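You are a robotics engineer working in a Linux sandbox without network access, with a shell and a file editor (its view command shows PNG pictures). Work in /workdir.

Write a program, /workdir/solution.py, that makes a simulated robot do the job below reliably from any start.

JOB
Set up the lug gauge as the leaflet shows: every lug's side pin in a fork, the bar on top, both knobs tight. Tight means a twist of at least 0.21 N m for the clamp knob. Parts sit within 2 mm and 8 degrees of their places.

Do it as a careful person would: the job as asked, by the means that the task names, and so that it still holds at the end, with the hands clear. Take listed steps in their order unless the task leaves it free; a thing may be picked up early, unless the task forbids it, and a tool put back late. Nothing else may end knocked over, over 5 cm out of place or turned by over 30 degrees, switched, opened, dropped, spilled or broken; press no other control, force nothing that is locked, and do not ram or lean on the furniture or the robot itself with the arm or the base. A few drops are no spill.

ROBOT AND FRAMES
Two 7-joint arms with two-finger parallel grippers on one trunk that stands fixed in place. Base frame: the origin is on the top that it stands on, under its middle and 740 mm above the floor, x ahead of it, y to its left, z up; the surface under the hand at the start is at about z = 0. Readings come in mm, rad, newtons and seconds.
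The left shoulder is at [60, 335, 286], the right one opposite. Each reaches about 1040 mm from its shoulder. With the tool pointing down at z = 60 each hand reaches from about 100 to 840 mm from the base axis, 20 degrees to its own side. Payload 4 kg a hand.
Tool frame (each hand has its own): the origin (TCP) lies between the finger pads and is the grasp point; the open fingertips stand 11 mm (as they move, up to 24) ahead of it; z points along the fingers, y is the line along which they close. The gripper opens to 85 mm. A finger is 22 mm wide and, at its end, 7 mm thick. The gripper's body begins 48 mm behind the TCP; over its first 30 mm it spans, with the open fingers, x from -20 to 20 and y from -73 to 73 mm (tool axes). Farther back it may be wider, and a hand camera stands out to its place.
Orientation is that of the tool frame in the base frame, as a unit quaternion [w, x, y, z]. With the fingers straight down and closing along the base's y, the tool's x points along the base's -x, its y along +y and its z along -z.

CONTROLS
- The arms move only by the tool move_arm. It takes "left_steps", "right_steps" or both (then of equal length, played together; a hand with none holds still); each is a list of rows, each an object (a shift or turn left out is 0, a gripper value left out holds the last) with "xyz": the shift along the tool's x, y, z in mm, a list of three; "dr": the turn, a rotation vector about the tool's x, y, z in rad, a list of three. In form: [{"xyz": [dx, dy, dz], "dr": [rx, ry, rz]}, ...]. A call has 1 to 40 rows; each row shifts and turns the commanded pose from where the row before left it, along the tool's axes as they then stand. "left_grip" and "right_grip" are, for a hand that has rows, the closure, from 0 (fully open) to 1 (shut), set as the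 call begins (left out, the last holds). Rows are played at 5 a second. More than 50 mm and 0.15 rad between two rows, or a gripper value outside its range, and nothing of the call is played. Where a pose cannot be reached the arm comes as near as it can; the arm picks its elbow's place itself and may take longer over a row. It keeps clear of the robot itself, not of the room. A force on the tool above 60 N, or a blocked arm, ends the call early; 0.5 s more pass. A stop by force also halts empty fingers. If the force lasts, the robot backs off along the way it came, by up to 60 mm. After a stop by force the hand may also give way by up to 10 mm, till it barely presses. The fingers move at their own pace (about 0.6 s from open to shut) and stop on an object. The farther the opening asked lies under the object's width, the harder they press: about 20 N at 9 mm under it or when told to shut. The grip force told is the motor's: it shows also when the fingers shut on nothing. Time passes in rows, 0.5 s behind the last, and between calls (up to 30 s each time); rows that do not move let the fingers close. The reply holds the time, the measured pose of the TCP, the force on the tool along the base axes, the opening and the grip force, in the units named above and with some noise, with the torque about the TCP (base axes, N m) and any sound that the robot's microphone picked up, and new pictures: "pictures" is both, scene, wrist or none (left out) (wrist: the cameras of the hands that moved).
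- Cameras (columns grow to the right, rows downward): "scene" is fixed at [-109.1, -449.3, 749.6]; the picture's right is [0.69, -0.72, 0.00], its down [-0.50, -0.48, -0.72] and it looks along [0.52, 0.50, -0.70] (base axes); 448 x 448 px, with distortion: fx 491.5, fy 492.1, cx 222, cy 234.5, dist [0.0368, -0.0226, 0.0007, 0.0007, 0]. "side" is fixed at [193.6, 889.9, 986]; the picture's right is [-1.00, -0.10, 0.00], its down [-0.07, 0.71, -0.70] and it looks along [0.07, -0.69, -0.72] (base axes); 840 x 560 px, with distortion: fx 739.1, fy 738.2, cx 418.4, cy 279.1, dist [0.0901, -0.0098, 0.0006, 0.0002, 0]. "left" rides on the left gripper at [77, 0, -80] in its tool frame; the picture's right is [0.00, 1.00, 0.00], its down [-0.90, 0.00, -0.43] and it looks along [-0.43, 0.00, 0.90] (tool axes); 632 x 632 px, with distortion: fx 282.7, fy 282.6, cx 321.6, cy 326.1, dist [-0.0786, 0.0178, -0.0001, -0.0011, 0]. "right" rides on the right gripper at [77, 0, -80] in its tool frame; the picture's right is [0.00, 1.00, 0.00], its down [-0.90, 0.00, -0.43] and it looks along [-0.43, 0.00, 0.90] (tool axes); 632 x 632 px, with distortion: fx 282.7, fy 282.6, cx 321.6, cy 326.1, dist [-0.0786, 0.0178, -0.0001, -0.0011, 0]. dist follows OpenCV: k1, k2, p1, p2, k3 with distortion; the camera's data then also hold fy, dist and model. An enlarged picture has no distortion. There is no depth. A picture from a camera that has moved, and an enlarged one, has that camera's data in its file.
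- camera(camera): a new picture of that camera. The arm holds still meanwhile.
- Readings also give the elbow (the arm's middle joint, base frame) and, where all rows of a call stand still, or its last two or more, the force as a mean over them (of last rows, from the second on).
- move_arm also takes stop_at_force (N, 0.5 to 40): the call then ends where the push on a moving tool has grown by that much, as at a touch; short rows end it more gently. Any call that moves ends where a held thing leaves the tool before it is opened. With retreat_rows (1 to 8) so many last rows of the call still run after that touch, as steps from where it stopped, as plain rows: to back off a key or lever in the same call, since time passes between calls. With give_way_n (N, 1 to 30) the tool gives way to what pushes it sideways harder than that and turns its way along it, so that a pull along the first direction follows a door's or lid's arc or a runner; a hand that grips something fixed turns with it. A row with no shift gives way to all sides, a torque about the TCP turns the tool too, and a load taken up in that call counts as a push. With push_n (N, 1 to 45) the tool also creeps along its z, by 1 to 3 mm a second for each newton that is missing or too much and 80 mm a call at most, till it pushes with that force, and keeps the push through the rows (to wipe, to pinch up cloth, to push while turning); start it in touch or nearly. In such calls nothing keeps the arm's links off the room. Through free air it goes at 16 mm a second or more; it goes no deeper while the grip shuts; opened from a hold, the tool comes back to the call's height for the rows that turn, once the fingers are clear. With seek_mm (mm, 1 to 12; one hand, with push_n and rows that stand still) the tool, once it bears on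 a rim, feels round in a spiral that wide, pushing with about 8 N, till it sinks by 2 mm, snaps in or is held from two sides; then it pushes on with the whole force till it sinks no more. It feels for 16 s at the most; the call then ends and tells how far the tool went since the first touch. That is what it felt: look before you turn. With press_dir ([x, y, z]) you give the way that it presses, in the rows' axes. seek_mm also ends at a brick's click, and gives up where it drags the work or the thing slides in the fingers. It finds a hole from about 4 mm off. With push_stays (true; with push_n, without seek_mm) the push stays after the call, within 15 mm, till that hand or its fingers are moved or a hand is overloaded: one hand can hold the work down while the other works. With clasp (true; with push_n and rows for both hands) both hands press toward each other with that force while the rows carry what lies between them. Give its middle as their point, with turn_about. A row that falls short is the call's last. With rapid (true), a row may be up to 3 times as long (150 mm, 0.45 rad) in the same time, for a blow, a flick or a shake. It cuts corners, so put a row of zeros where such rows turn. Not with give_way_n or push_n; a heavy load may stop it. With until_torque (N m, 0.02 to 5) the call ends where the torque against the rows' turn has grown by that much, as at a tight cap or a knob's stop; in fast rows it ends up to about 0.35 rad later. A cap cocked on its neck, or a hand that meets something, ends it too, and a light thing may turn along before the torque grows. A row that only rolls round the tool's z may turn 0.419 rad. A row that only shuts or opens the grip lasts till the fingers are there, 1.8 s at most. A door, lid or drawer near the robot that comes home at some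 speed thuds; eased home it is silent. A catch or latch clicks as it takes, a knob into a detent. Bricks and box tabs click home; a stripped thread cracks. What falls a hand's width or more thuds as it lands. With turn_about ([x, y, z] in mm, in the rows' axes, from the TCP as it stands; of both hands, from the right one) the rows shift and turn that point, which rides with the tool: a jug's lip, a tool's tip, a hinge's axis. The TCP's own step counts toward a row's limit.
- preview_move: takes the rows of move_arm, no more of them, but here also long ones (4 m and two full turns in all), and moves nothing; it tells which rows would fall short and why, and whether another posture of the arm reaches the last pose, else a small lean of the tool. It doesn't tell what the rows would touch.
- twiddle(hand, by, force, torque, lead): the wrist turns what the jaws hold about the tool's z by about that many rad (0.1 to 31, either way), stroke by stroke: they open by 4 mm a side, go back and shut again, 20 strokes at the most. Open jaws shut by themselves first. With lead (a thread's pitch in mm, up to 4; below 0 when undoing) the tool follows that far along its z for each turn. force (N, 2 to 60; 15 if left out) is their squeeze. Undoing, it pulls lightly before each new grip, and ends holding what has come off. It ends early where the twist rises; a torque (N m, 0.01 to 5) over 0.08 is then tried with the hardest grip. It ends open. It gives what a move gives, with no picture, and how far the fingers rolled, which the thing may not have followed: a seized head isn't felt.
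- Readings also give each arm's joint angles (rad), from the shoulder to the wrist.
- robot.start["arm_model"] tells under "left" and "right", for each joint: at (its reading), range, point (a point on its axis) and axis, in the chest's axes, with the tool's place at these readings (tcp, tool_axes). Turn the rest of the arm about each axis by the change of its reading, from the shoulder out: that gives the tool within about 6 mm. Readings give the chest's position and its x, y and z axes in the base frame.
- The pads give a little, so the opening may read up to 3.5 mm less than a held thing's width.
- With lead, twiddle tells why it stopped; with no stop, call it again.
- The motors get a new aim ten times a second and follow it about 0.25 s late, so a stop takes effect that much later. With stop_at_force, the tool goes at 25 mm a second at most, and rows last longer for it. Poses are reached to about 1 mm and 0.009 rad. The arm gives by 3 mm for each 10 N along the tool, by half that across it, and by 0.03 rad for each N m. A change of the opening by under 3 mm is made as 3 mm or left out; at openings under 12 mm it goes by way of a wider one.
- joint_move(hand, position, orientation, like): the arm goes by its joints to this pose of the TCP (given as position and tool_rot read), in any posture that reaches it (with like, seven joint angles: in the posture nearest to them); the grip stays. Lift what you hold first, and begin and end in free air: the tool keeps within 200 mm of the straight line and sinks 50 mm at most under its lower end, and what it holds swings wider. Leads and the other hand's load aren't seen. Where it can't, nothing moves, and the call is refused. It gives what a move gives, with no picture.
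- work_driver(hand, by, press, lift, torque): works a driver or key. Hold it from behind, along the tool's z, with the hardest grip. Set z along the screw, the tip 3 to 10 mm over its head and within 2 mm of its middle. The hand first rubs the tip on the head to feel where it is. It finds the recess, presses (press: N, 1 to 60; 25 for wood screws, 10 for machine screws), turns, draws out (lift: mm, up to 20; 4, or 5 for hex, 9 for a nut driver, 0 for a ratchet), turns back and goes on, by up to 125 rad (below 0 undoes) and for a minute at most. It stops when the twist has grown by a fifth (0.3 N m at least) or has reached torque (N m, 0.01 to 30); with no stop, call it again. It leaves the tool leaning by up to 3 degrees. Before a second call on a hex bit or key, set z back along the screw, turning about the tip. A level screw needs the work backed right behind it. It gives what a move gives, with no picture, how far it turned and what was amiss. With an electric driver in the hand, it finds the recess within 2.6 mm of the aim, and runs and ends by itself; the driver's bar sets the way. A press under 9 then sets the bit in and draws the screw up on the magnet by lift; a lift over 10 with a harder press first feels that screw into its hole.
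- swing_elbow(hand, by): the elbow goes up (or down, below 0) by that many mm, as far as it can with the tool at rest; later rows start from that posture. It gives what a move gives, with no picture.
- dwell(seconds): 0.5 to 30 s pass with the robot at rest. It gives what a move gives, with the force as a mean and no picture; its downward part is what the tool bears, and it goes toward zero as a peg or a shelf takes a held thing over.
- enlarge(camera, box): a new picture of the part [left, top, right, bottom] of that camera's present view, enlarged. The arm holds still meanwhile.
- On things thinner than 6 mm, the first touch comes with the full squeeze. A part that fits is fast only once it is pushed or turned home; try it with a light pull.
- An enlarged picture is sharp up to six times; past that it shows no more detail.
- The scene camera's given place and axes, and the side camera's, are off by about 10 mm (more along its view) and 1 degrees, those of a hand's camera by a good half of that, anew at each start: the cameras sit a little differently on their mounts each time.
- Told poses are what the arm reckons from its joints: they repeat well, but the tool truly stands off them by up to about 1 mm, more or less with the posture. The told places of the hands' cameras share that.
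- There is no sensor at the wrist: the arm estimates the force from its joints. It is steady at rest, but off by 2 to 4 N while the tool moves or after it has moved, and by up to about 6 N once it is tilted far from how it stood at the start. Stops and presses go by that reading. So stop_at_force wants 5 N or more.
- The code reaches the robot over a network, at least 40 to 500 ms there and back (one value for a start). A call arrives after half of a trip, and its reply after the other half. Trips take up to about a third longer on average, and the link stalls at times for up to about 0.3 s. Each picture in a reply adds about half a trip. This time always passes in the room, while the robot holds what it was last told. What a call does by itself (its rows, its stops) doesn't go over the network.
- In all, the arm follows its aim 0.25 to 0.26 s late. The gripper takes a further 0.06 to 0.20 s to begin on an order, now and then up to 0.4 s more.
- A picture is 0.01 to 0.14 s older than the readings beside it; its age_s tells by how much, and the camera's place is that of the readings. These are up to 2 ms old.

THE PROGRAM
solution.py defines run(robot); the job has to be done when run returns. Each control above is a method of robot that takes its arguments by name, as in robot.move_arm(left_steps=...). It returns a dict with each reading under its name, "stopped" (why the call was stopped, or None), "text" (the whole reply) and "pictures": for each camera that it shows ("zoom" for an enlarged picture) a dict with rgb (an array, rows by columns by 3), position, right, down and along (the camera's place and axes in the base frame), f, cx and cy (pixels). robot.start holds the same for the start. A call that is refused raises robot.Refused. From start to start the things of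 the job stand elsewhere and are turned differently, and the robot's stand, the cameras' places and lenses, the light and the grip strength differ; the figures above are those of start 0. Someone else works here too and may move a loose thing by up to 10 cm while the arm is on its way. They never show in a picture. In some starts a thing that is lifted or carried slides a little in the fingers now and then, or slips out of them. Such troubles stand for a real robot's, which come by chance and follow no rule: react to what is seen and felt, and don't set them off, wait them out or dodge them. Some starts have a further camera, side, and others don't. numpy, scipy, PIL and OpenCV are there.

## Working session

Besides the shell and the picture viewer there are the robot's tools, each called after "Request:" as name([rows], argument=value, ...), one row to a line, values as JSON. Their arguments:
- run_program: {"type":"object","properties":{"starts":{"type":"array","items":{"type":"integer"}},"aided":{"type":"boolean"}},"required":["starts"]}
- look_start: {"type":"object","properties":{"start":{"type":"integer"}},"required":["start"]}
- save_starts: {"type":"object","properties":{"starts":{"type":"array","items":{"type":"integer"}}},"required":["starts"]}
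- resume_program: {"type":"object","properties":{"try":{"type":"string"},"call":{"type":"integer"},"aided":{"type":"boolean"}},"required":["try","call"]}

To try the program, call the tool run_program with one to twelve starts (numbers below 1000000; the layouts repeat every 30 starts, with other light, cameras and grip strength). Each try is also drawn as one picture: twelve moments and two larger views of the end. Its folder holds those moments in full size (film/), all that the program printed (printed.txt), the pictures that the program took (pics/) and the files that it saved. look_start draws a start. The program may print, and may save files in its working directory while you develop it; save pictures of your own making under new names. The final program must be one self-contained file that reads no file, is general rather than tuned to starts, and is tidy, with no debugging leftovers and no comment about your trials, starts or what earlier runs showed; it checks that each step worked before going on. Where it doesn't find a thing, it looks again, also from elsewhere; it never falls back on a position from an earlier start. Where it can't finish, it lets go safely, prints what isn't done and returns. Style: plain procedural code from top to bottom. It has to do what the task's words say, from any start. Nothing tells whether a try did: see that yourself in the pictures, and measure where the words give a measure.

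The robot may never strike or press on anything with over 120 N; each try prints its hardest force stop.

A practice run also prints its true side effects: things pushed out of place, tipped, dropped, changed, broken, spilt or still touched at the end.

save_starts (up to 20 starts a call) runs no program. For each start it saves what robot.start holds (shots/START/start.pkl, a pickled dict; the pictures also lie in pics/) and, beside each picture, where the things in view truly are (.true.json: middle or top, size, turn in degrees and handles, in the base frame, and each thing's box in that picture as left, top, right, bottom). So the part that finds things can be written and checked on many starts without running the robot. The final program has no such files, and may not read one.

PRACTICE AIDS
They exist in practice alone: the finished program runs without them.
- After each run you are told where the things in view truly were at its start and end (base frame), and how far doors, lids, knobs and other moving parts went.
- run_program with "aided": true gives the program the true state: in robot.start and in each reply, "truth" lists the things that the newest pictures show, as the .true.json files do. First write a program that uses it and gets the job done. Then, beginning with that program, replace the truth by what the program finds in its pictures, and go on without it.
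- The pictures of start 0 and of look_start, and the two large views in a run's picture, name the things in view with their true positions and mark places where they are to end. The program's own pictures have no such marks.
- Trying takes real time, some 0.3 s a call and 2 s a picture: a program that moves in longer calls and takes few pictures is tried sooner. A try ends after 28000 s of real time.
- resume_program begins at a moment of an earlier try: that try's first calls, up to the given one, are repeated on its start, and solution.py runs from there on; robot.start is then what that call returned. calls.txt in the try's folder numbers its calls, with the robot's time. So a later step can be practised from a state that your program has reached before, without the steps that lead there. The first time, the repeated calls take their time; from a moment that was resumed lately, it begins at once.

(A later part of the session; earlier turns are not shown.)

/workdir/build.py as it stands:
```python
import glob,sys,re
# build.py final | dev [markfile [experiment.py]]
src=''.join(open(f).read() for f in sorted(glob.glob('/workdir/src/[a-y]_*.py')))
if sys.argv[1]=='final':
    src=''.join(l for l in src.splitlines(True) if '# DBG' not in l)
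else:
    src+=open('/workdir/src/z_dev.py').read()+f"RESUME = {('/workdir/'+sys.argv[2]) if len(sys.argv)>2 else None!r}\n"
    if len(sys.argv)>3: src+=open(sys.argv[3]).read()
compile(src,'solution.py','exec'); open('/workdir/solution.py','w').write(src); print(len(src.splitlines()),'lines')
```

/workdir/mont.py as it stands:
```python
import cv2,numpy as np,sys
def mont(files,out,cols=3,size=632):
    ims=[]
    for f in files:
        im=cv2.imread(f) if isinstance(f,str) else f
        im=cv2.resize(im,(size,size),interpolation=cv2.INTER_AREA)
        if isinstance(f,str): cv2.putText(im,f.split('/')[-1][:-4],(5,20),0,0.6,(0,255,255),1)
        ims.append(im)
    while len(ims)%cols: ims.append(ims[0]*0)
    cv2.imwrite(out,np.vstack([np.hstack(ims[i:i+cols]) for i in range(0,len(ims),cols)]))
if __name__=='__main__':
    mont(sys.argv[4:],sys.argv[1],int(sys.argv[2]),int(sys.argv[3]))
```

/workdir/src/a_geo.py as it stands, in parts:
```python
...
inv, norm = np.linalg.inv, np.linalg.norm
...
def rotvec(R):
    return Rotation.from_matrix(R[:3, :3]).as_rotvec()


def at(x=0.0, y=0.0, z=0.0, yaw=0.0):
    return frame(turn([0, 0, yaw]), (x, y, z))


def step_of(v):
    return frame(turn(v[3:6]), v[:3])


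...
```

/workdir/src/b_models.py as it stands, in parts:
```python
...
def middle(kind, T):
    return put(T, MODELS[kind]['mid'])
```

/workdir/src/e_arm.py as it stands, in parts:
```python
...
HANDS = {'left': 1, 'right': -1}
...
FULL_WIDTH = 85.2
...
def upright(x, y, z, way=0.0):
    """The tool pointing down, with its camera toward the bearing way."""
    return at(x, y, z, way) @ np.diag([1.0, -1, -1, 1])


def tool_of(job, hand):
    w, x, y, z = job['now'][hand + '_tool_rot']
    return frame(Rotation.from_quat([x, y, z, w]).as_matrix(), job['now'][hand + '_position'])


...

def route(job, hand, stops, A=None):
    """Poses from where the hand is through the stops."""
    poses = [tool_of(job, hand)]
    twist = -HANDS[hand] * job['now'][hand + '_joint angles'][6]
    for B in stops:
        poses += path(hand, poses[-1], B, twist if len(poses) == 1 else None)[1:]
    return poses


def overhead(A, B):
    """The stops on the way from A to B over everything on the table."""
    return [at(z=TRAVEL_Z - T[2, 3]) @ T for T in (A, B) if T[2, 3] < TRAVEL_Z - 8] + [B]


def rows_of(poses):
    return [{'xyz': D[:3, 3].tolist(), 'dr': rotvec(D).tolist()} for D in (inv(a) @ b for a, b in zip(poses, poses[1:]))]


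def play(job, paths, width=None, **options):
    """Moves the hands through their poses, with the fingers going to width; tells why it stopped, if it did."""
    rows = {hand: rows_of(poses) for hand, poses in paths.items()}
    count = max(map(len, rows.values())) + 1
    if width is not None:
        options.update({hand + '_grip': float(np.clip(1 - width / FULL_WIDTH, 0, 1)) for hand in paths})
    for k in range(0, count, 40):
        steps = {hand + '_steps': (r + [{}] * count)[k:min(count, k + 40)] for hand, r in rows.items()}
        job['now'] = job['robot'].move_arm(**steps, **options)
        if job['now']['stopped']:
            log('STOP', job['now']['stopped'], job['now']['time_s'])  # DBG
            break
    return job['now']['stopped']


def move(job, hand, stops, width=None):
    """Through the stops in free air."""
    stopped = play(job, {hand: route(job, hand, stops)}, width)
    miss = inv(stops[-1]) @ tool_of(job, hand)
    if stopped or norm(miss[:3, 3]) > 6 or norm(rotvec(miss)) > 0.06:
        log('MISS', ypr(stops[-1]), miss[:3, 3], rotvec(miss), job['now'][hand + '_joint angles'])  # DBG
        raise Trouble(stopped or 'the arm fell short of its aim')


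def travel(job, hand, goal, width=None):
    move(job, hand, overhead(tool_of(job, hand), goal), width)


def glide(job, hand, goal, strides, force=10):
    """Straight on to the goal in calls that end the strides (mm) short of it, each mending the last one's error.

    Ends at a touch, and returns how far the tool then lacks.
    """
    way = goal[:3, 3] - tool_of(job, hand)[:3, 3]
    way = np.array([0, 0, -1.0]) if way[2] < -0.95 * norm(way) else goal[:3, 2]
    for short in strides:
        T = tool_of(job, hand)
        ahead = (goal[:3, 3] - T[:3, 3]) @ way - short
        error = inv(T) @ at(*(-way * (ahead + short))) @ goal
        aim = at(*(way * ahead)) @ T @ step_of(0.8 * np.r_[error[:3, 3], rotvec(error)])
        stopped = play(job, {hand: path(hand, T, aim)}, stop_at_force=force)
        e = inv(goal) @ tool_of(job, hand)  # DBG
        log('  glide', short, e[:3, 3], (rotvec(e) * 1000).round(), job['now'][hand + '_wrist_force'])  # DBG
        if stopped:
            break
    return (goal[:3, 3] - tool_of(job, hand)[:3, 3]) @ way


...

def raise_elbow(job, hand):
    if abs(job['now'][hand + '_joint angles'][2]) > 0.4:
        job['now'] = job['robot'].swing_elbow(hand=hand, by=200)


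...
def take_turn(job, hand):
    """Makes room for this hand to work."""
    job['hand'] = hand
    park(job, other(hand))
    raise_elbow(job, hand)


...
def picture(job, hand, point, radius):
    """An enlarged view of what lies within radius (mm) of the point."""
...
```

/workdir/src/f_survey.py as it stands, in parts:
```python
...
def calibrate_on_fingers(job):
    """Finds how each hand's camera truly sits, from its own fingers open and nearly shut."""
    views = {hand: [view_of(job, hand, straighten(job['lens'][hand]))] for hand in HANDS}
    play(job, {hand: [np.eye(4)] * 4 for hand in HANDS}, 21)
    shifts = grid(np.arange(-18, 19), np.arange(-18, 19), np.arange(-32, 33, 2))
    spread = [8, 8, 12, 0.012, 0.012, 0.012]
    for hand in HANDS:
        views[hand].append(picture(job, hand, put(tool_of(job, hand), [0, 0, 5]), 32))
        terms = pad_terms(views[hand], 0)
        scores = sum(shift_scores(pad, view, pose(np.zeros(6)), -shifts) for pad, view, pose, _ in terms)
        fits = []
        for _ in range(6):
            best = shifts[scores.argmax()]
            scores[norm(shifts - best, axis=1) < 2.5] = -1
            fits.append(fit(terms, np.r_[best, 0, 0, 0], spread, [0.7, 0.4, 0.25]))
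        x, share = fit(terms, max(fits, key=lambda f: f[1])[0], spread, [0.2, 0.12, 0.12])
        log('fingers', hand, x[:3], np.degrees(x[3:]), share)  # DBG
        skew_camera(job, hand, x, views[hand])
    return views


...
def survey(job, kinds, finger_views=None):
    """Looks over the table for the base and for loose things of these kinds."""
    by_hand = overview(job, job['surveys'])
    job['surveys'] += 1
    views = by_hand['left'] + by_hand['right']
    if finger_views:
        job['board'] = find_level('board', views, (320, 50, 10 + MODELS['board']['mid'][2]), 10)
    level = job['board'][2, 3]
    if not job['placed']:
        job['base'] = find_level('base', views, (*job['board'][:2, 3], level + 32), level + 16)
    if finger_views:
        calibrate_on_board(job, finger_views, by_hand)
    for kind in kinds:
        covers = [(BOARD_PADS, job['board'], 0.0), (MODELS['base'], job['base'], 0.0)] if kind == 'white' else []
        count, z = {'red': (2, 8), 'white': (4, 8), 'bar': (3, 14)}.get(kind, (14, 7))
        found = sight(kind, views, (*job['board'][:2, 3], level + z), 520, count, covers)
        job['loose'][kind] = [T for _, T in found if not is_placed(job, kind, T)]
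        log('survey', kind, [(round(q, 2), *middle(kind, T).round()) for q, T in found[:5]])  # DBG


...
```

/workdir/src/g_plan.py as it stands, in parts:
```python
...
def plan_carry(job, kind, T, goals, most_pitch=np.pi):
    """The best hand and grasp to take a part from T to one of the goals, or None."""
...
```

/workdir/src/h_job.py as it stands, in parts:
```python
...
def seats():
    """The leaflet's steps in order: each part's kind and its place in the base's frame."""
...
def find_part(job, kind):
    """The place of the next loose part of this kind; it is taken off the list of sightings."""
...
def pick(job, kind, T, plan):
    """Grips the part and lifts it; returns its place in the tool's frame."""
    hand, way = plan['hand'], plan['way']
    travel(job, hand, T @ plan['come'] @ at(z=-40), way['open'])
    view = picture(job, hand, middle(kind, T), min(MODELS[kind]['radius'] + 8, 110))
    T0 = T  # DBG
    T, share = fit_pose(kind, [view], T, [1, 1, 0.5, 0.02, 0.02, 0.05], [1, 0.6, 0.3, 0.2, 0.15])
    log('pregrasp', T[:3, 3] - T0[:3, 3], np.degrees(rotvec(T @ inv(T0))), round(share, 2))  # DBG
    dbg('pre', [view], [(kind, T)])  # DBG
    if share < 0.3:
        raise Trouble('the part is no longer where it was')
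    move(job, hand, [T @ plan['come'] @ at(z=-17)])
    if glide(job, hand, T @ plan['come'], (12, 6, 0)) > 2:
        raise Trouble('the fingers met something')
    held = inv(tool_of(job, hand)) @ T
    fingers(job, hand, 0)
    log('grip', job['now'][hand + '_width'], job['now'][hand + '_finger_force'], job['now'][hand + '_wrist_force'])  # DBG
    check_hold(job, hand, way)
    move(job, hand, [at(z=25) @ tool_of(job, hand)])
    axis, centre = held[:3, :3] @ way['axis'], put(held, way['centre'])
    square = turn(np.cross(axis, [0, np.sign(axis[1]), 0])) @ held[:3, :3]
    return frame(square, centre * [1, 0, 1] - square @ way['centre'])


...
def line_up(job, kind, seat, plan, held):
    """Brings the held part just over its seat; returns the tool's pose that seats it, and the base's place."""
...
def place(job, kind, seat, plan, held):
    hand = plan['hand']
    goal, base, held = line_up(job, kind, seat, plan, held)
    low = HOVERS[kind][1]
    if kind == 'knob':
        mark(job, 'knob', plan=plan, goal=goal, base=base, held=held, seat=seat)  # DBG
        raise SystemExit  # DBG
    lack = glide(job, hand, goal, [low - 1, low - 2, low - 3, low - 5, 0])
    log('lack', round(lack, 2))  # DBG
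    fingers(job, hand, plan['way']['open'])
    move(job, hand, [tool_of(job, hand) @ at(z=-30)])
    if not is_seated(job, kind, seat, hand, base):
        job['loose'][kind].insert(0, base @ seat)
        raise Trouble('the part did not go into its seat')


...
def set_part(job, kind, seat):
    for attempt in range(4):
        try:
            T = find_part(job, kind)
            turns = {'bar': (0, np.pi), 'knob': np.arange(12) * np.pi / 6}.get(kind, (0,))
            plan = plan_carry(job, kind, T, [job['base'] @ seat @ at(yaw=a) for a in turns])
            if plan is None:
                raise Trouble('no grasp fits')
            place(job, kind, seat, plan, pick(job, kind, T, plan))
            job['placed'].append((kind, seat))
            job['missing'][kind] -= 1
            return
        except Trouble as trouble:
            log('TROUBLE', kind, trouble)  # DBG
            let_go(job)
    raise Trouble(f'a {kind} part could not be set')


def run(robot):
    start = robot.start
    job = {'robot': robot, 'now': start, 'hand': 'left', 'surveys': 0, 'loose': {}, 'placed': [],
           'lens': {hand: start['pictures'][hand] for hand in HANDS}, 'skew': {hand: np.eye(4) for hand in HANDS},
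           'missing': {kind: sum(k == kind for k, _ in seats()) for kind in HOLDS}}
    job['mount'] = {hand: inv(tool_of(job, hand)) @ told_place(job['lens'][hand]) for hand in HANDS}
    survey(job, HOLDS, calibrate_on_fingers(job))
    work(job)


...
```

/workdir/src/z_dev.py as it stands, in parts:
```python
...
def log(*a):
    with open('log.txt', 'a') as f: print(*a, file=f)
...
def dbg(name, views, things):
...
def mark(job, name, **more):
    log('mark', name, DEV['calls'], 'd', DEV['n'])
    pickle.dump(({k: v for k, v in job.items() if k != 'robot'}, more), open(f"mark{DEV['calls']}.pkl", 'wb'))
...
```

```bash
cd /workdir && wc -l src/*; head -75 runs/012_start3/log.txt | cut -c1-190; echo ...; tail -36 runs/012_start3/log.txt | cut -c1-190; tail -3 runs/012_start3/calls.txt | cut -c1-200
```

```text
  109 src/a_geo.py
   92 src/b_models.py
  205 src/c_vis.py
   44 src/d_find.py
  173 src/e_arm.py
  142 src/f_survey.py
  117 src/g_plan.py
  195 src/h_job.py
   45 src/z_dev.py
 1122 total
fingers left [0.92 0.55 9.28] [-0.04  0.04 -0.4 ] 0.6258802150270597
fingers right [-1.39 -1.86  0.37] [ 0.26 -0.14 -0.04] 0.5777124115405908
board [359.7  -3.1  10.1 -91.8   0. ] [0.39, 0.52, 0.24, 0.26]
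base [384.8  -3.3  27.1 -91.7   0. ] [0.36, 0.49, 0.29, 0.31]
board cal [ 0.09 -0.27  0.11 -0.   -0.    0.    0.52 -0.01 -0.    0.   -0.    0.   -0.56 -0.46  0.   -0.45 -0.5   0.   -0.17] 0.6421170039053934
survey gold [(0.58, np.float64(445.0), np.float64(171.0), np.float64(22.0)), (0.58, np.float64(390.0), np.float64(198.0), np.float64(22.0)), (0.56, np.float64(315.0), np.float64(162.0), np.f
survey black [(0.69, np.float64(429.0), np.float64(-209.0), np.float64(22.0)), (0.64, np.float64(364.0), np.float64(-207.0), np.float64(21.0)), (0.53, np.float64(310.0), np.float64(-178.0), 
survey red [(0.53, np.float64(279.0), np.float64(75.0), np.float64(20.0)), (0.27, np.float64(274.0), np.float64(58.0), np.float64(12.0))]
survey white [(0.5, np.float64(273.0), np.float64(-75.0), np.float64(16.0)), (0.35, np.float64(279.0), np.float64(75.0), np.float64(20.0)), (0.3, np.float64(274.0), np.float64(54.0), np.floa
survey bar [(0.79, np.float64(472.0), np.float64(-5.0), np.float64(24.0)), (0.67, np.float64(471.0), np.float64(-39.0), np.float64(24.0)), (0.65, np.float64(473.0), np.float64(28.0), np.floa
survey knob [(0.6, np.float64(308.0), np.float64(-270.0), np.float64(17.0)), (0.52, np.float64(348.0), np.float64(344.0), np.float64(8.0)), (0.31, np.float64(430.0), np.float64(-208.0), np.f
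mark step 14 d 0
===== red 20.3
close red left [277.7  75.5  10.5 -91.7   0.3] 0.6
plan left 0.0 pitch 0 tcp [ 0.    0.   23.55] twist -0.73 -0.88 span 343.0
pregrasp [-0.07  0.32 -0.5 ] [ 0.05 -0.06  0.01] 0.68
  glide 12 [  0.3    0.12 -12.01] [4. 1. 7.] [0.7, 0.9, 1.2]
  glide 6 [ 0.36 -0.49 -6.31] [-4. -6. -1.] [1.6, 0.0, 1.7]
  glide 0 [-0.36  0.13  0.19] [ 4.  1. -1.] [0.6, 0.9, 2.6]
grip 49.2 38.9 [0.9, 1.0, 0.3]
hover 24 held [-0.31  0.01  0.09] [-0.22 -0.09  0.12] 0.6 base [-1.46 -0.33 -0.51] 0.01 0.77 49.2
hover 12 held [-0.05 -0.01  0.05] [ 0.01 -0.18 -0.04] 0.6 base [ 0.06 -0.11  0.06] 0.01 0.81 49.2
  glide 11 [  0.19   0.2  -10.93] [-4. -3.  1.] [1.1, -0.1, -1.4]
  glide 10 [  0.36  -1.   -10.53] [ 2. -3.  1.] [0.5, 1.1, 0.4]
  glide 9 [ 0.49  0.5  -8.83] [ 3. -1.  1.] [0.6, -0.3, -2.1]
  glide 7 [-0.84 -0.16 -6.54] [ 2. -3.  1.] [1.7, -0.1, -0.4]
  glide 0 [-0.67 -0.14 -0.74] [-4. -3.  4.] [0.5, 2.1, -1.4]
lack 0.73
seated [-0.96  0.08 -0.69] [-0.05 -0.23 -0.11] 0.63
mark step 42 d 6
===== white 78.4
close white right [273.5 -74.6  10.1 -91.7   0.1] 0.65
plan right 0.0 pitch 0 tcp [ 0.    0.   23.55] twist 0.66 0.83 span 342.0
pregrasp [-0.25  0.09  0.21] [ 0.3   0.24 -0.05] 0.71
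  glide 12 [  0.09   0.8  -11.94] [ 1. -1.  1.] [0.1, -1.1, 0.3]
  glide 6 [ 0.33 -0.48 -6.04] [ 1. -1. -0.] [-0.4, 0.7, -0.1]
  glide 0 [ 0.12  0.05 -0.04] [-4.  7. -1.] [0.5, 1.0, 0.3]
grip 48.8 38.5 [0.3, 0.5, 0.3]
hover 24 held [-0.13 -0.03  0.24] [ 0.4  -0.06  0.05] 0.63 base [-1.13 -0.52 -0.63] -0.15 0.65 48.8
hover 12 held [ 0.01 -0.01  0.01] [-0.14  0.05  0.02] 0.59 base [ 0.05  0.17 -0.37] 0.04 0.7 48.8
  glide 11 [  0.18  -0.4  -10.63] [-2.  1. -2.] [0.9, 1.5, -2.7]
  glide 10 [-0.81  0.22 -9.84] [-2.  1. -2.] [0.6, 1.9, -3.2]
  glide 9 [ 0.79  0.37 -9.52] [-2.  1. -2.] [0.1, -0.7, -0.8]
  glide 7 [-0.16 -0.31 -6.94] [ 4. -2.  4.] [0.9, 0.2, -1.5]
  glide 0 [ 0.18  0.14 -0.53] [ 4. -2.  4.] [-0.8, 0.6, -1.0]
lack 0.53
seated [-0.21  0.08  0.12] [-0.33 -0.18 -0.1 ] 0.62
mark step 69 d 12
===== gold 118.2
close gold left [436.8 178.8  14.8 -23.1   0.6] 0.56
plan left 1.7 pitch 0 tcp [ 0.  0. 29.] twist 1.56 -0.83 span 417.0
pregrasp [0.19 0.29 0.02] [ 0.45 -0.44 -0.16] 0.71
  glide 12 [  0.29   0.05 -12.32] [-2.  1. -1.] [0.5, 0.0, 1.0]
  glide 6 [-0.04  0.2  -6.63] [-2.  1. -1.] [0.1, -0.9, -0.6]
  glide 0 [ 0.56 -0.27  0.48] [-2.  1. -1.] [2.3, -1.0, 1.3]
grip 10.0 38.8 [2.5, -1.0, 1.5]
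hover 20 held [0.43 0.01 0.07] [ 0.   -0.61 -0.05] 0.65 base [-1.49  0.17 -1.11] -0.09 0.68 10.0
hover 8 held [-0.07  0.    0.09] [ 0.02 -0.13 -0.05] 0.65 base [-0.14  0.34 -0.07] -0.02 0.69 10.0
  glide 7 [ 0.15 -0.38 -6.32] [-3.  0.  6.] [1.2, -1.3, 1.0]
  glide 6 [-0.03 -0.18 -6.93] [-0.  0. -2.] [0.6, 0.3, 0.3]
  glide 5 [-0.26  0.13 -4.23] [-3.  0. -2.] [0.9, -0.1, -0.7]
  glide 3 [-0.27  0.33 -3.03] [-3.  0. -2.] [2.3, 1.2, 1.2]
  glide 0 [ 0.46 -0.6  -0.82] [ 3. -3.  4.] [-0.4, -2.2, 2.7]
lack 0.83
seated [-0.34 -0.04  0.07] [-0.48  0.25  0.11] 0.63
mark step 96 d 18
===== gold 162.1
close gold left [396.7 192.   15.1 174.    0.2] 0.55
plan left 1.7 pitch 0 tcp [ 0.  0. 29.] twist -1.27 -0.89 span 371.0
pregrasp [-0.39  0.18 -0.1 ] [-0.34  0.04 -0.48] 0.71
  glide 12 [  0.4   -0.29 -11.55] [ 5. -1.  4.] [0.4, -0.5, -0.2]
  glide 6 [ 0.02  0.28 -6.15] [ 5. -1.  4.] [1.6, 0.0, 1.7]
  glide 0 [ 0.1  -0.41  0.35] [-8. -2. -6.] [1.8, -1.3, 0.0]
grip 10.0 38.7 [0.2, -0.1, -1.5]
hover 20 held [-0.31  0.01  1.4 ] [ 0.16 -0.62 -0.01] 0.6 base [-1.51  0.16 -0.91] -0.07 0.62 10.0
...
  glide 5 [ 0.13  0.41 -5.4 ] [ 1. -3. -4.] [1.8, -1.2, -1.0]
  glide 3 [-0.01  0.21 -3.2 ] [ 1. -3.  4.] [1.6, 0.0, -1.1]
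  glide 0 [ 0.54 -0.41 -0.1 ] [ 1. -3.  4.] [-0.2, -2.2, 1.8]
lack 0.1
seated [ 0.3   0.51 -0.68] [ 0.13  0.19 -0.41] 0.59
mark step 224 d 48
===== bar 341.3
close bar right [470.4  -5.2  18.5  88.3   0.3] 0.85
plan right 0.3 pitch 0 tcp [ 0.    0.   26.19] twist 0.87 0.76 span 532.0
pregrasp [-0.18 -0.48  0.17] [ 0.2  -0.04 -0.03] 0.84
  glide 12 [  0.08   0.51 -11.83] [ 6.  5. -2.] [1.3, -1.0, -0.3]
  glide 6 [-0.19 -0.86 -6.03] [-1. -2.  1.] [0.2, -0.8, 0.1]
  glide 0 [-0.   -0.14  0.27] [-1. -2.  1.] [0.5, -0.6, 1.8]
grip 18.0 38.7 [0.6, -0.6, 1.9]
hover 40 held [ 0.11 -0.1   0.21] [-0.04  0.04 -0.02] 0.76 base [-0.8  -0.01  0.01] 0.01 0.66 18.0
hover 28 held [ 0.15 -0.01 -0.21] [-0.01 -0.    0.01] 0.79 base [-0.04 -0.14  0.08] -0.01 0.68 18.0
  glide 27 [  0.29   0.11 -27.07] [2. 1. 0.] [1.1, 0.3, -2.1]
  glide 26 [  0.19   0.21 -26.77] [2. 1. 0.] [1.1, 0.5, -1.9]
  glide 25 [  0.19   0.31 -24.27] [-2. -6.  0.] [1.3, -0.1, -2.8]
  glide 23 [  0.09   0.42 -22.97] [ 3. -0.  2.] [2.1, 0.1, -1.5]
  glide 0 [-0.08 -0.66 -0.57] [ 3. -0.  2.] [1.3, -1.0, -0.7]
lack 0.57
seated [ 0.05 -0.26  1.09] [ 0.04 -0.    0.01] 0.83
mark step 249 d 54
===== knob 372.4
close knob right [ 307.3 -269.7   10.1    6.8    1.2] 0.64
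plan right 0.5 pitch -7 tcp [ 2.31  0.62 29.46] twist 0.11 -1.68 span 296.0
pregrasp [-0.4  -0.02  0.27] [-0.44  0.42 -0.1 ] 0.74
  glide 12 [ -0.52  -0.1  -12.42] [ 2.  4. -3.] [1.6, -0.8, -0.3]
  glide 6 [-0.63  0.51 -5.47] [ 0. -4.  7.] [0.6, -1.3, 0.3]
  glide 0 [-0.28  0.09 -0.07] [-1. -2. -3.] [1.3, -1.4, 0.8]
grip 28.8 38.8 [1.3, -1.5, 0.9]
hover 40 held [-0.31  0.04  0.47] [-0.19  0.09  0.05] 0.77 base [-1.48 -0.48  0.33] 0.38 0.39 28.8
hover 19 held [ 0.02  0.02 -0.01] [-0.11 -0.    0.01] 0.77 base [ 0.33 -0.63  0.62] -0.31 0.48 28.8
mark knob 266 d 59
END 266 calls 403 s real 47 s cpu
264 393.7 s enlarge
265 395.1 s move_arm
266 395.4 s enlarge
```

```bash
cd /workdir && cat > e1.py <<'E'
def experiment(job):
    h='left'; take_turn(job,h); C=upright(350,100,110,-1.5); travel(job,h,C)
    rng=np.random.default_rng(0); st={'C':C}; O=C.copy()
    def go(*Ps,**kw):
        play(job,{h:[st['C'],*Ps]},**kw); st['C']=Ps[-1]
        e=inv(st['C'])@tool_of(job,h); return np.r_[e[:3,3],rotvec(e)*1000]
    def seq(name,D,n,k):
        out=[]
        for i in range(n):
            go(st['C']@D(i)); e=inv(O)@tool_of(job,h); out.append(np.r_[e[:3,3],rotvec(e)*1000][k])
        log(name,np.array(out).round(1))
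    seq('x+',lambda i:at(.25),12,0); seq('x-',lambda i:at(-.25),12,0)
    seq('x+z',lambda i:at(.25,0,3*(-1)**i),12,0); seq('x-z',lambda i:at(-.25,0,3*(-1)**i),12,0)
    seq('yaw+',lambda i:at(yaw=.002),12,5); seq('yaw-',lambda i:at(yaw=-.002),12,5)
    for name,sc in (('away6',[6,6,6,.04,.04,.04]),('awayz',[0,0,6,0,0,0])):
        for i in range(8):
            G=O@step_of(rng.uniform(-1,1,6)*[1,1,1,.005,.005,.005])
            log(name,go(G@step_of(rng.choice([-1,1],6)*sc),G).round(1))
E
python build.py dev runs/012_start3/mark14.pkl e1.py; sed -n 13,16p runs/012_start3/calls.txt
```

```text
1141 lines
13 20.5 s enlarge
14 20.9 s enlarge
15 45.0 s move_arm
16 46.0 s swing_elbow
```

Request:
resume_program(try="012_start3", call=14)

```text
start 3: the program ran to its end; ended at 134 s after 91 calls; force stops 0; side effects: none; picture: runs/013_start3/film.png
truly, at the start (base frame, mm): gauge base middle [383.0, -3.0, 42.0], turned -92.0 degrees; plated lug middle [443.0, 171.0, 22.0], turned -23.0 degrees; plated lug middle [315.0, 162.0, 18.0], turned -175.0 degrees; plated lug middle [389.0, 198.0, 22.0], turned 174.0 degrees; nest block middle [278.0, 75.0, 20.0], turned -92.0 degrees; plated lug middle [428.0, -209.0, 22.0], turned -168.0 degrees; plated lug middle [363.0, -207.0, 22.0], turned 158.0 degrees; plated lug middle [308.0, -178.0, 22.0], turned 0.0 degrees; nest block middle [273.0, -74.0, 20.0], turned -92.0 degrees; gauge bar middle [470.0, -6.0, 23.0], turned -92.0 degrees; clamp knob middle [347.0, 345.0, 8.0], turned -104.0 degrees; clamp knob middle [307.0, -270.0, 18.0], turned -83.0 degrees; gauge leaflet middle [620.0, -20.0, 133.0], turned -90.0 degrees; gauge kit board middle [358.0, -2.0, 9.0], turned -92.0 degrees
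truly, at the end (base frame, mm): gauge base middle [383.0, -3.0, 42.0], turned -92.0 degrees; plated lug middle [443.0, 171.0, 22.0], turned -23.0 degrees; plated lug middle [315.0, 162.0, 18.0], turned -175.0 degrees; plated lug middle [389.0, 198.0, 22.0], turned 174.0 degrees; nest block middle [278.0, 75.0, 20.0], turned -92.0 degrees; plated lug middle [428.0, -209.0, 22.0], turned -168.0 degrees; plated lug middle [363.0, -207.0, 22.0], turned 158.0 degrees; plated lug middle [308.0, -178.0, 22.0], turned 0.0 degrees; nest block middle [273.0, -74.0, 20.0], turned -92.0 degrees; gauge bar middle [470.0, -6.0, 23.0], turned -92.0 degrees; clamp knob middle [347.0, 345.0, 8.0], turned -104.0 degrees; clamp knob middle [307.0, -270.0, 18.0], turned -83.0 degrees; gauge kit board middle [358.0, -2.0, 9.0], turned -92.0 degrees; yellow cloth middle [369.0, -552.0, 18.0], its own corners [[302.0, -486.0, 1.0], [266.0, -571.0, 21.0], [469.0, -581.0, 3.0], [404.0, -450.0, 1.0]], 34% lying open; gauge leaflet middle [620.0, -20.0, 133.0], turned -90.0 degrees
```

```bash
cd /workdir && cat runs/013_start3/log.txt
```

```text
x+ [-0.3 -0.3 -0.3 -0.3  0.3  0.3  0.3  0.9  0.9  1.8  1.7  1.7]
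x- [ 1.7  1.7  1.7  0.8  0.9  0.9  0.4  0.4 -0.6 -0.6 -0.6 -0.6]
x+z [-0.5 -0.6 -0.4 -0.6  0.1  0.2  0.2  0.9  1.9  1.5  1.7  1.6]
x-z [ 1.8  1.4  1.7  1.3  1.3  0.6  0.8  0.6 -0.1 -0.8 -0.2 -0.8]
yaw+ [-9.8 -1.4 -1.4 -1.4 -1.4  8.6  8.6  8.6  8.6  8.6 17.1 17.1]
yaw- [17.1 17.1 17.1  8.6  8.6  8.6  8.6 -1.4 -1.4 -1.4 -1.4 -1.4]
away6 [-0.7  0.3 -0.1 -3.9  5.1 -1.2]
away6 [-1.2  0.6 -0.4 -6.2 -1.1 -6.5]
away6 [-1.4  0.9 -0.6 -6.2 -0.6 -5.7]
away6 [-0.6  1.1 -0.7  2.4 -0.2 -6.2]
away6 [-0.6  0.2 -0.3 -4.3  1.9 -8.1]
away6 [-0.4  0.8 -0.4 -2.8 -7.8 -9.9]
away6 [ -0.7   0.8  -0.7  -0.1  -0.  -11. ]
away6 [-0.8  1.1 -0.2 -5.7  0.9 -5.7]
awayz [-0.6  1.1 -0.6 -4.9 -1.4 -7.7]
awayz [-0.9  0.7 -0.4 -4.8 -2.5 -4.8]
awayz [-1.3  1.   0.1 -3.8  0.8 -5.9]
awayz [-1.3  0.7 -0.7 -1.8  2.9 -7.5]
awayz [-0.6  0.7 -0.5 -0.9 -2.4 -5. ]
awayz [-1.   0.8 -0.1 -1.3  0.6 -7.4]
awayz [-0.8  0.6 -0.2 -0.7 -1.  -3.3]
awayz [-0.5  1.2 -0.5 -7.4  1.2 -3.2]
END 105 calls 61 s real 1 s cpu
```

```bash
cd /workdir && cat > e1.py <<'E'
def experiment(job):
    h='left'; take_turn(job,h); C=upright(350,100,110,-1.5); travel(job,h,C)
    st={'C':C}; O=C.copy(); q0=np.array(job['now'][h+'_joint angles'])
    def go(*Ps,**kw):
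        play(job,{h:[st['C'],*Ps]},**kw); st['C']=Ps[-1]; T=tool_of(job,h)
        log(st['C'][:3,3]-O[:3,3],(rotvec(st['C']@inv(O))*1000).round().astype(int),'|',T[:3,3]-O[:3,3],(rotvec(T@inv(O))*1000).round().astype(int),((np.array(job['now'][h+'_joint angles'])-q0)*1000).round().astype(int))
    for i in range(14): go(at(.3)@st['C'])
    for i in range(8): go(at(-.3)@st['C'])
    for i in range(10): go(at(0,.3)@st['C'])
    for i in range(8): go(at(0,0,-.4)@st['C'])
    for i in range(10): go(st['C']@step_of([0,0,0,.002,0,0]))
E
python build.py dev runs/012_start3/mark14.pkl e1.py
```

```text
1134 lines
```

Request:
resume_program(try="012_start3", call=14)

```text
start 3: the program ran to its end; ended at 87 s after 53 calls; force stops 0; side effects: none; picture: runs/014_start3/film.png
truly, at the start (base frame, mm): gauge base middle [383.0, -3.0, 42.0], turned -92.0 degrees; plated lug middle [443.0, 171.0, 22.0], turned -23.0 degrees; plated lug middle [315.0, 162.0, 18.0], turned -175.0 degrees; plated lug middle [389.0, 198.0, 22.0], turned 174.0 degrees; nest block middle [278.0, 75.0, 20.0], turned -92.0 degrees; plated lug middle [428.0, -209.0, 22.0], turned -168.0 degrees; plated lug middle [363.0, -207.0, 22.0], turned 158.0 degrees; plated lug middle [308.0, -178.0, 22.0], turned 0.0 degrees; nest block middle [273.0, -74.0, 20.0], turned -92.0 degrees; gauge bar middle [470.0, -6.0, 23.0], turned -92.0 degrees; clamp knob middle [347.0, 345.0, 8.0], turned -104.0 degrees; clamp knob middle [307.0, -270.0, 18.0], turned -83.0 degrees; gauge leaflet middle [620.0, -20.0, 133.0], turned -90.0 degrees; gauge kit board middle [358.0, -2.0, 9.0], turned -92.0 degrees
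truly, at the end (base frame, mm): gauge base middle [383.0, -3.0, 42.0], turned -92.0 degrees; plated lug middle [443.0, 171.0, 22.0], turned -23.0 degrees; plated lug middle [315.0, 162.0, 18.0], turned -175.0 degrees; plated lug middle [389.0, 198.0, 22.0], turned 174.0 degrees; nest block middle [278.0, 75.0, 20.0], turned -92.0 degrees; plated lug middle [428.0, -209.0, 22.0], turned -168.0 degrees; plated lug middle [363.0, -207.0, 22.0], turned 158.0 degrees; plated lug middle [308.0, -178.0, 22.0], turned 0.0 degrees; nest block middle [273.0, -74.0, 20.0], turned -92.0 degrees; gauge bar middle [470.0, -6.0, 23.0], turned -92.0 degrees; clamp knob middle [347.0, 345.0, 8.0], turned -104.0 degrees; clamp knob middle [307.0, -270.0, 18.0], turned -83.0 degrees; gauge kit board middle [358.0, -2.0, 9.0], turned -92.0 degrees; yellow cloth middle [369.0, -552.0, 18.0], its own corners [[302.0, -486.0, 1.0], [266.0, -571.0, 21.0], [469.0, -581.0, 3.0], [404.0, -450.0, 1.0]], 34% lying open; gauge leaflet middle [620.0, -20.0, 133.0], turned -90.0 degrees
```

```bash
cd /workdir && cat runs/014_start3/log.txt | tr -s ' '
```

```text
[0.3 0. 0. ] [0 0 0] | [-1.2 0. 0.3] [3 6 1] [ 0 0 0 0 2 -1 -1]
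[0.6 0. 0. ] [0 0 0] | [-0.5 0.7 0.3] [3 6 1] [-2 0 0 0 2 -1 0]
[0.9 0. 0. ] [0 0 0] | [-0.5 0.8 0.3] [3 6 1] [-2 0 0 0 2 -1 0]
[1.2 0. 0. ] [0 0 0] | [0.4 0.1 0.3] [3 6 1] [ 0 1 2 -3 2 0 0]
[1.5 0. 0. ] [0 0 0] | [0.5 0.1 0.4] [3 6 1] [ 0 1 2 -3 2 0 0]
[1.8 0. 0. ] [0 0 0] | [1. 0.7 0.3] [3 6 1] [-4 1 2 -3 2 0 4]
[2.1 0. 0. ] [0 0 0] | [0.9 0.7 0.4] [3 6 1] [-4 1 2 -3 2 0 4]
[2.4 0. 0. ] [0 0 0] | [0.9 0.7 0.3] [3 6 1] [-4 1 2 -3 2 0 4]
[2.7 0. 0. ] [0 0 0] | [1.3 0.4 0.3] [4 7 1] [-2 3 2 -5 2 2 4]
[3. 0. 0.] [0 0 0] | [1.4 0.4 0.5] [4 4 1] [-2 1 2 -5 2 2 4]
[3.3 0. 0. ] [0 0 0] | [2. 1.1 0.1] [4 4 1] [-6 3 2 -7 2 2 7]
[3.6 0. 0. ] [0 0 0] | [3. 0.2 0.1] [4 4 1] [-4 5 2 -9 2 4 7]
[3.9 0. 0. ] [0 0 0] | [3. 0.2 0.1] [4 4 1] [-4 5 2 -9 2 2 7]
[4.2 0. 0. ] [0 0 0] | [3. 0.2 0.1] [4 4 1] [-4 5 2 -9 2 4 7]
[3.9 0. 0. ] [0 0 0] | [3. 0.2 0.1] [4 4 1] [-4 5 2 -9 2 4 7]
[3.6 0. 0. ] [0 0 0] | [3. 0.2 0.1] [4 4 1] [-4 5 2 -9 2 4 7]
[3.3 0. 0. ] [0 0 0] | [3. 0.2 0.1] [4 4 1] [-4 5 2 -9 2 4 7]
[3. 0. 0.] [0 0 0] | [2.2 1.3 0.2] [4 4 1] [-6 3 2 -5 2 0 7]
[2.7 0. 0. ] [0 0 0] | [1.4 0.5 0.2] [4 4 1] [-2 1 2 -5 2 0 4]
[2.4 0. 0. ] [0 0 0] | [1.5 0.5 0.2] [4 4 1] [-2 1 2 -5 2 0 4]
[2.1 0. 0. ] [0 0 0] | [1.5 0.5 0.2] [4 4 1] [-2 1 2 -5 2 0 4]
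[1.8 0. 0. ] [0 0 0] | [1.5 0.5 0.2] [4 4 1] [-2 1 2 -5 2 0 4]
[1.8 0.3 0. ] [0 0 0] | [0.7 1.3 0. ] [4 4 1] [-4 0 2 -2 2 -1 4]
[1.8 0.6 0. ] [0 0 0] | [0.7 1.2 0. ] [4 4 1] [-4 1 2 -2 2 -1 4]
[1.8 0.9 0. ] [0 0 0] | [0.7 1.2 0. ] [4 4 1] [-4 1 2 -2 2 -1 4]
[1.8 1.2 0. ] [0 0 0] | [0.7 1.2 0. ] [4 4 1] [-4 1 2 -2 2 -1 4]
[1.8 1.5 0. ] [0 0 0] | [0.7 1.2 0. ] [4 4 1] [-4 1 2 -2 2 -1 4]
[1.8 1.8 0. ] [0 0 0] | [1. 2.3 0. ] [4 4 1] [-7 0 2 0 2 -1 6]
[1.8 2.1 0. ] [0 0 0] | [1. 2.3 0. ] [4 4 1] [-7 0 2 0 2 -1 6]
[1.8 2.4 0. ] [0 0 0] | [0.3 2.9 0. ] [4 4 1] [-9 -2 2 2 2 -3 6]
[1.8 2.7 0. ] [0 0 0] | [0.3 2.9 0. ] [4 4 1] [-7 -2 2 2 2 -3 6]
[1.8 3. 0. ] [0 0 0] | [0.3 2.9 0. ] [4 4 1] [-7 -2 2 2 2 -3 6]
[ 1.8 3. -0.4] [0 0 0] | [0.3 2.9 0. ] [4 4 1] [-7 -2 2 2 2 -3 6]
[ 1.8 3. -0.8] [0 0 0] | [0.3 2.9 0. ] [4 4 1] [-7 -2 2 2 2 -3 6]
[ 1.8 3. -1.2] [0 0 0] | [ 1.1 3.6 -1.2] [4 7 1] [-9 1 4 4 3 -7 7]
[ 1.8 3. -1.6] [0 0 0] | [ 1.2 3.5 -1.1] [3 6 1] [-9 1 4 4 3 -7 7]
[ 1.8 3. -2. ] [0 0 0] | [ 1.2 3.6 -1.2] [3 6 1] [-9 1 4 4 3 -7 7]
[ 1.8 3. -2.4] [0 0 0] | [ 1.1 3.6 -2.3] [3 6 1] [-7 3 6 4 7 -8 6]
[ 1.8 3. -2.8] [0 0 0] | [ 1.2 3.6 -2.2] [3 6 1] [-7 3 6 4 7 -8 6]
[ 1.8 3. -3.2] [0 0 0] | [ 1.1 3.7 -3.4] [4 7 1] [ -6 5 9 5 9 -12 4]
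[ 1.8 3. -3.2] [ 0 -2 0] | [ 1.2 3.7 -3.3] [3 6 1] [ -6 5 9 5 9 -12 4]
[ 1.8 3. -3.2] [ 0 -4 0] | [ 1.2 3.7 -3.3] [3 6 1] [ -6 5 9 5 9 -12 4]
[ 1.8 3. -3.2] [ 0 -6 0] | [ 0.7 3.7 -3.4] [ 4 -1 7] [ 1 -2 14 12 14 -21 -12]
[ 1.8 3. -3.2] [ 1 -8 0] | [ 0.7 3.7 -3.3] [ 4 -1 7] [ 1 -2 14 12 14 -21 -12]
[ 1.8 3. -3.2] [ 1 -10 0] | [ 0.7 3.7 -3.3] [ 4 -1 7] [ 1 -2 14 12 14 -21 -12]
[ 1.8 3. -3.2] [ 1 -12 0] | [ 0.7 3.7 -3.3] [ 4 -1 7] [ 1 -2 14 12 14 -21 -12]
[ 1.8 3. -3.2] [ 1 -14 0] | [ 0.8 3.7 -3.4] [ 3 -14 7] [ 8 -11 21 23 23 -33 -26]
[ 1.8 3. -3.2] [ 1 -16 0] | [ 0.8 3.8 -3.4] [ 3 -14 7] [ 8 -11 21 23 23 -33 -26]
[ 1.8 3. -3.2] [ 1 -18 0] | [ 0.8 3.8 -3.4] [ 3 -14 7] [ 8 -11 21 23 23 -33 -26]
[ 1.8 3. -3.2] [ 1 -20 0] | [ 0.8 3.8 -3.4] [ 3 -14 7] [ 8 -11 21 23 23 -33 -26]
END 67 calls 34 s real 1 s cpu
```

```bash
cd /workdir && ls runs/012_start3/d*.jpg | wc -l && python -c "
from mont import mont; import glob
f=sorted(glob.glob('runs/012_start3/d*.jpg'))
mont([f[i] for i in (3,4,15,16,17,46,51,52,53,56,57,58)],'pics/a.png',4,400)"
```

```text
59
```

View /workdir/pics/a.png

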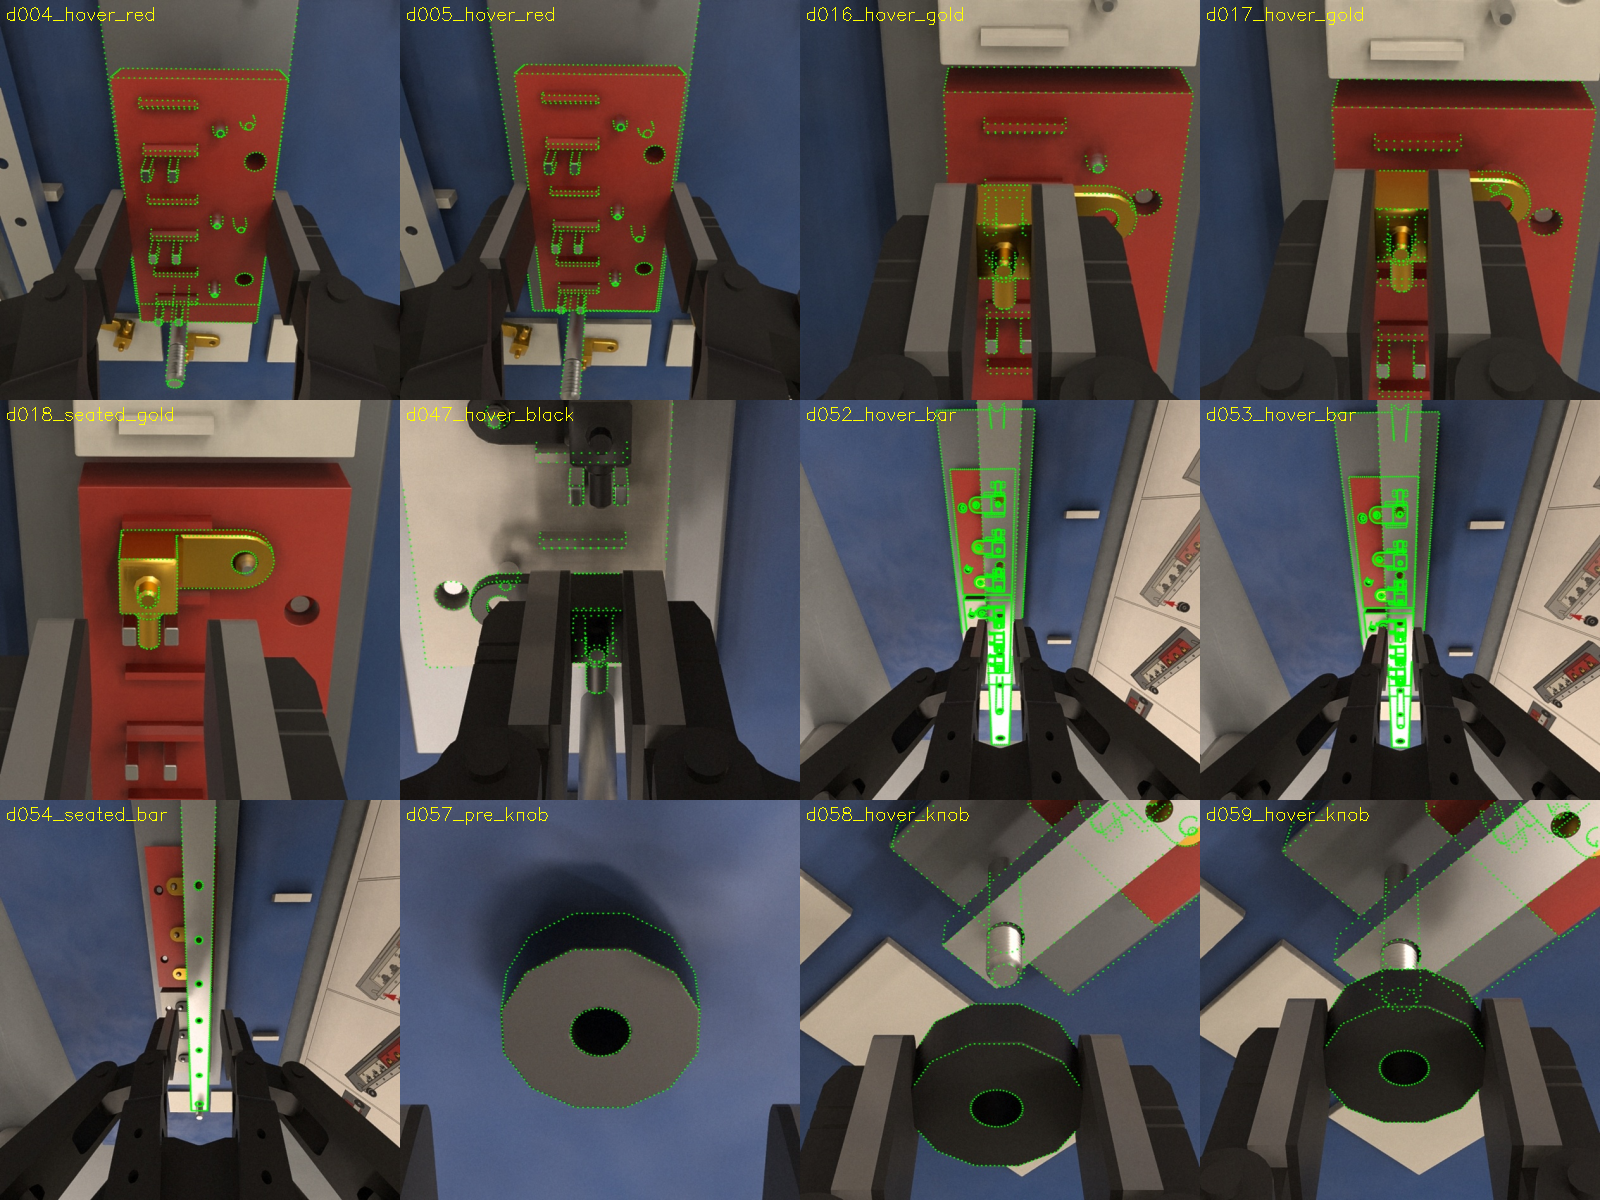

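```bash
cd /workdir && python - <<'E'
s=open('src/e_arm.py').read()
s=s.replace('''def route(job, hand, stops, A=None):
    """Poses from where the hand is through the stops."""
    poses = [tool_of(job, hand)]''','''def route(job, hand, stops):
    """Poses from the hand's present aim through the stops."""
    poses = [job['aim'][hand]]''')
a=s.index('def play('); b=s.index('def move(')
s=s[:a]+'''def follow_aim(job, hand, aim):
    """Keeps track of the commanded pose, around which the readings scatter by the arm's coarse steps."""
    T = tool_of(job, hand)
    off = inv(aim) @ T
    lost = job['now']['stopped'] or norm(off[:3, 3]) > 2.5 or norm(rotvec(off)) > 0.02
    job['aim'][hand] = T if lost else aim @ step_of(np.r_[0.3 * off[:3, 3], 0.2 * rotvec(off)])


def play(job, paths, width=None, **options):
    """Moves the hands through their poses, with the fingers going to width; tells why it stopped, if it did."""
    rows = {hand: rows_of(poses) for hand, poses in paths.items()}
    count = max(map(len, rows.values())) + 1
    if width is not None:
        options.update({hand + '_grip': float(np.clip(1 - width / FULL_WIDTH, 0, 1)) for hand in paths})
    for k in range(0, count, 40):
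        steps = {hand + '_steps': (r + [{}] * count)[k:min(count, k + 40)] for hand, r in rows.items()}
        job['now'] = job['robot'].move_arm(**steps, **options)
        if job['now']['stopped']:
            log('STOP', job['now']['stopped'], job['now']['time_s'])  # DBG
            break
    for hand, poses in paths.items():
        follow_aim(job, hand, poses[-1])
    return job['now']['stopped']


'''+s[b:]
a=s.index('def glide('); b=s.index('def raise_elbow')
s=s[:a]+'''def settle(job, hand, goal):
    """Goes to a goal close by, and again while the tool stands too far beside it."""
    for _ in range(4):
        move(job, hand, [goal])
        off = inv(goal) @ tool_of(job, hand)
        log('  settle', off[:3, 3], (rotvec(off) * 1000).round())  # DBG
        if norm(off[:2, 3]) < 0.65 and abs(rotvec(off)[2]) < 0.005:
            break


def press_on(job, hand, goal, force=10):
    """Straight on to the goal or till a touch; returns how far (mm) the tool then lacks."""
    way = goal[:3, 3] - job['aim'][hand][:3, 3]
    play(job, {hand: route(job, hand, [goal])}, stop_at_force=force)
    e = inv(goal) @ tool_of(job, hand)  # DBG
    log('  press', e[:3, 3], (rotvec(e) * 1000).round(), job['now'][hand + '_wrist_force'])  # DBG
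    return (goal[:3, 3] - tool_of(job, hand)[:3, 3]) @ way / norm(way)


def fingers(job, hand, width):
    play(job, {hand: [job['aim'][hand]] * 3}, width)


'''+s[b:]
s=s.replace("overhead(tool_of(job, hand), goal)","overhead(job['aim'][hand], goal)")
open('src/e_arm.py','w').write(s)
s=open('src/f_survey.py').read()
s=s.replace("{hand: [np.eye(4)] * 4 for hand in HANDS}","{hand: [job['aim'][hand]] * 4 for hand in HANDS}").replace("*middle(kind, T).round())","*middle(kind, T).round().astype(int).tolist())")
open('src/f_survey.py','w').write(s)
s=open('src/h_job.py').read()
s=s.replace('''    move(job, hand, [T @ plan['come'] @ at(z=-17)])
    if glide(job, hand, T @ plan['come'], (12, 6, 0)) > 2:''','''    move(job, hand, [T @ plan['come'] @ at(z=-17)])
    if press_on(job, hand, T @ plan['come']) > 2:''')
s=s.replace("[at(z=25) @ tool_of(job, hand)]","[at(z=25) @ job['aim'][hand]]").replace("[tool_of(job, hand) @ at(z=-30)]","[job['aim'][hand] @ at(z=-30)]")
s=s.replace('''    lack = glide(job, hand, goal, [low - 1, low - 2, low - 3, low - 5, 0])''','''    settle(job, hand, at(z=low - 1.5) @ goal)
    lack = press_on(job, hand, goal)''')
s=s.replace("    job['mount'] =","    job['aim'] = {hand: tool_of(job, hand) for hand in HANDS}\n    job['mount'] =")
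s=s.replace("for a in turns])","for a in turns], 0 if kind == 'knob' else np.pi)")
open('src/h_job.py','w').write(s)
E
cat > e2.py <<'E'
def experiment(job):
    job['aim']={h:tool_of(job,h) for h in HANDS}
    kind,seat=seats()[9]
    T=find_part(job,kind)
    plan=plan_carry(job,kind,T,[job['base']@seat@at(yaw=a) for a in np.arange(12)*np.pi/6],0)
    h=plan['hand']; held=pick(job,kind,T,plan)
    goal,base,held=line_up(job,kind,seat,plan,held)
    settle(job,h,at(z=17)@goal)
    mark(job,'knob',goal=goal,base=base,held=held,seat=seat,h=h)
    def state(n):
        e=inv(goal)@tool_of(job,h); log(n,e[:3,3],rotvec(e),job['now'][h+'_wrist_force'],job['now'][h+'_ft_torque'],job['now'][h+'_width'],job['now'][h+'_joint angles'][6])
    press_on(job,h,at(z=6)@goal,8); state('touch')
    dbg('k',[picture(job,h,middle(kind,base@seat),40)],[(kind,tool_of(job,h)@held)])
    for by in (6,31,31,31):
        job['now']=job['robot'].twiddle(hand=h,by=by,lead=1.25,torque=0.35); state('tw')
        log([l for l in job['now']['text'].split('\n') if not l.startswith(('left_','right_','chest'))])
        dbg('k',[picture(job,h,middle(kind,base@seat),40)],[(kind,base@seat)])
E
python build.py dev runs/012_start3/mark249.pkl e2.py
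```

```text
1150 lines
```

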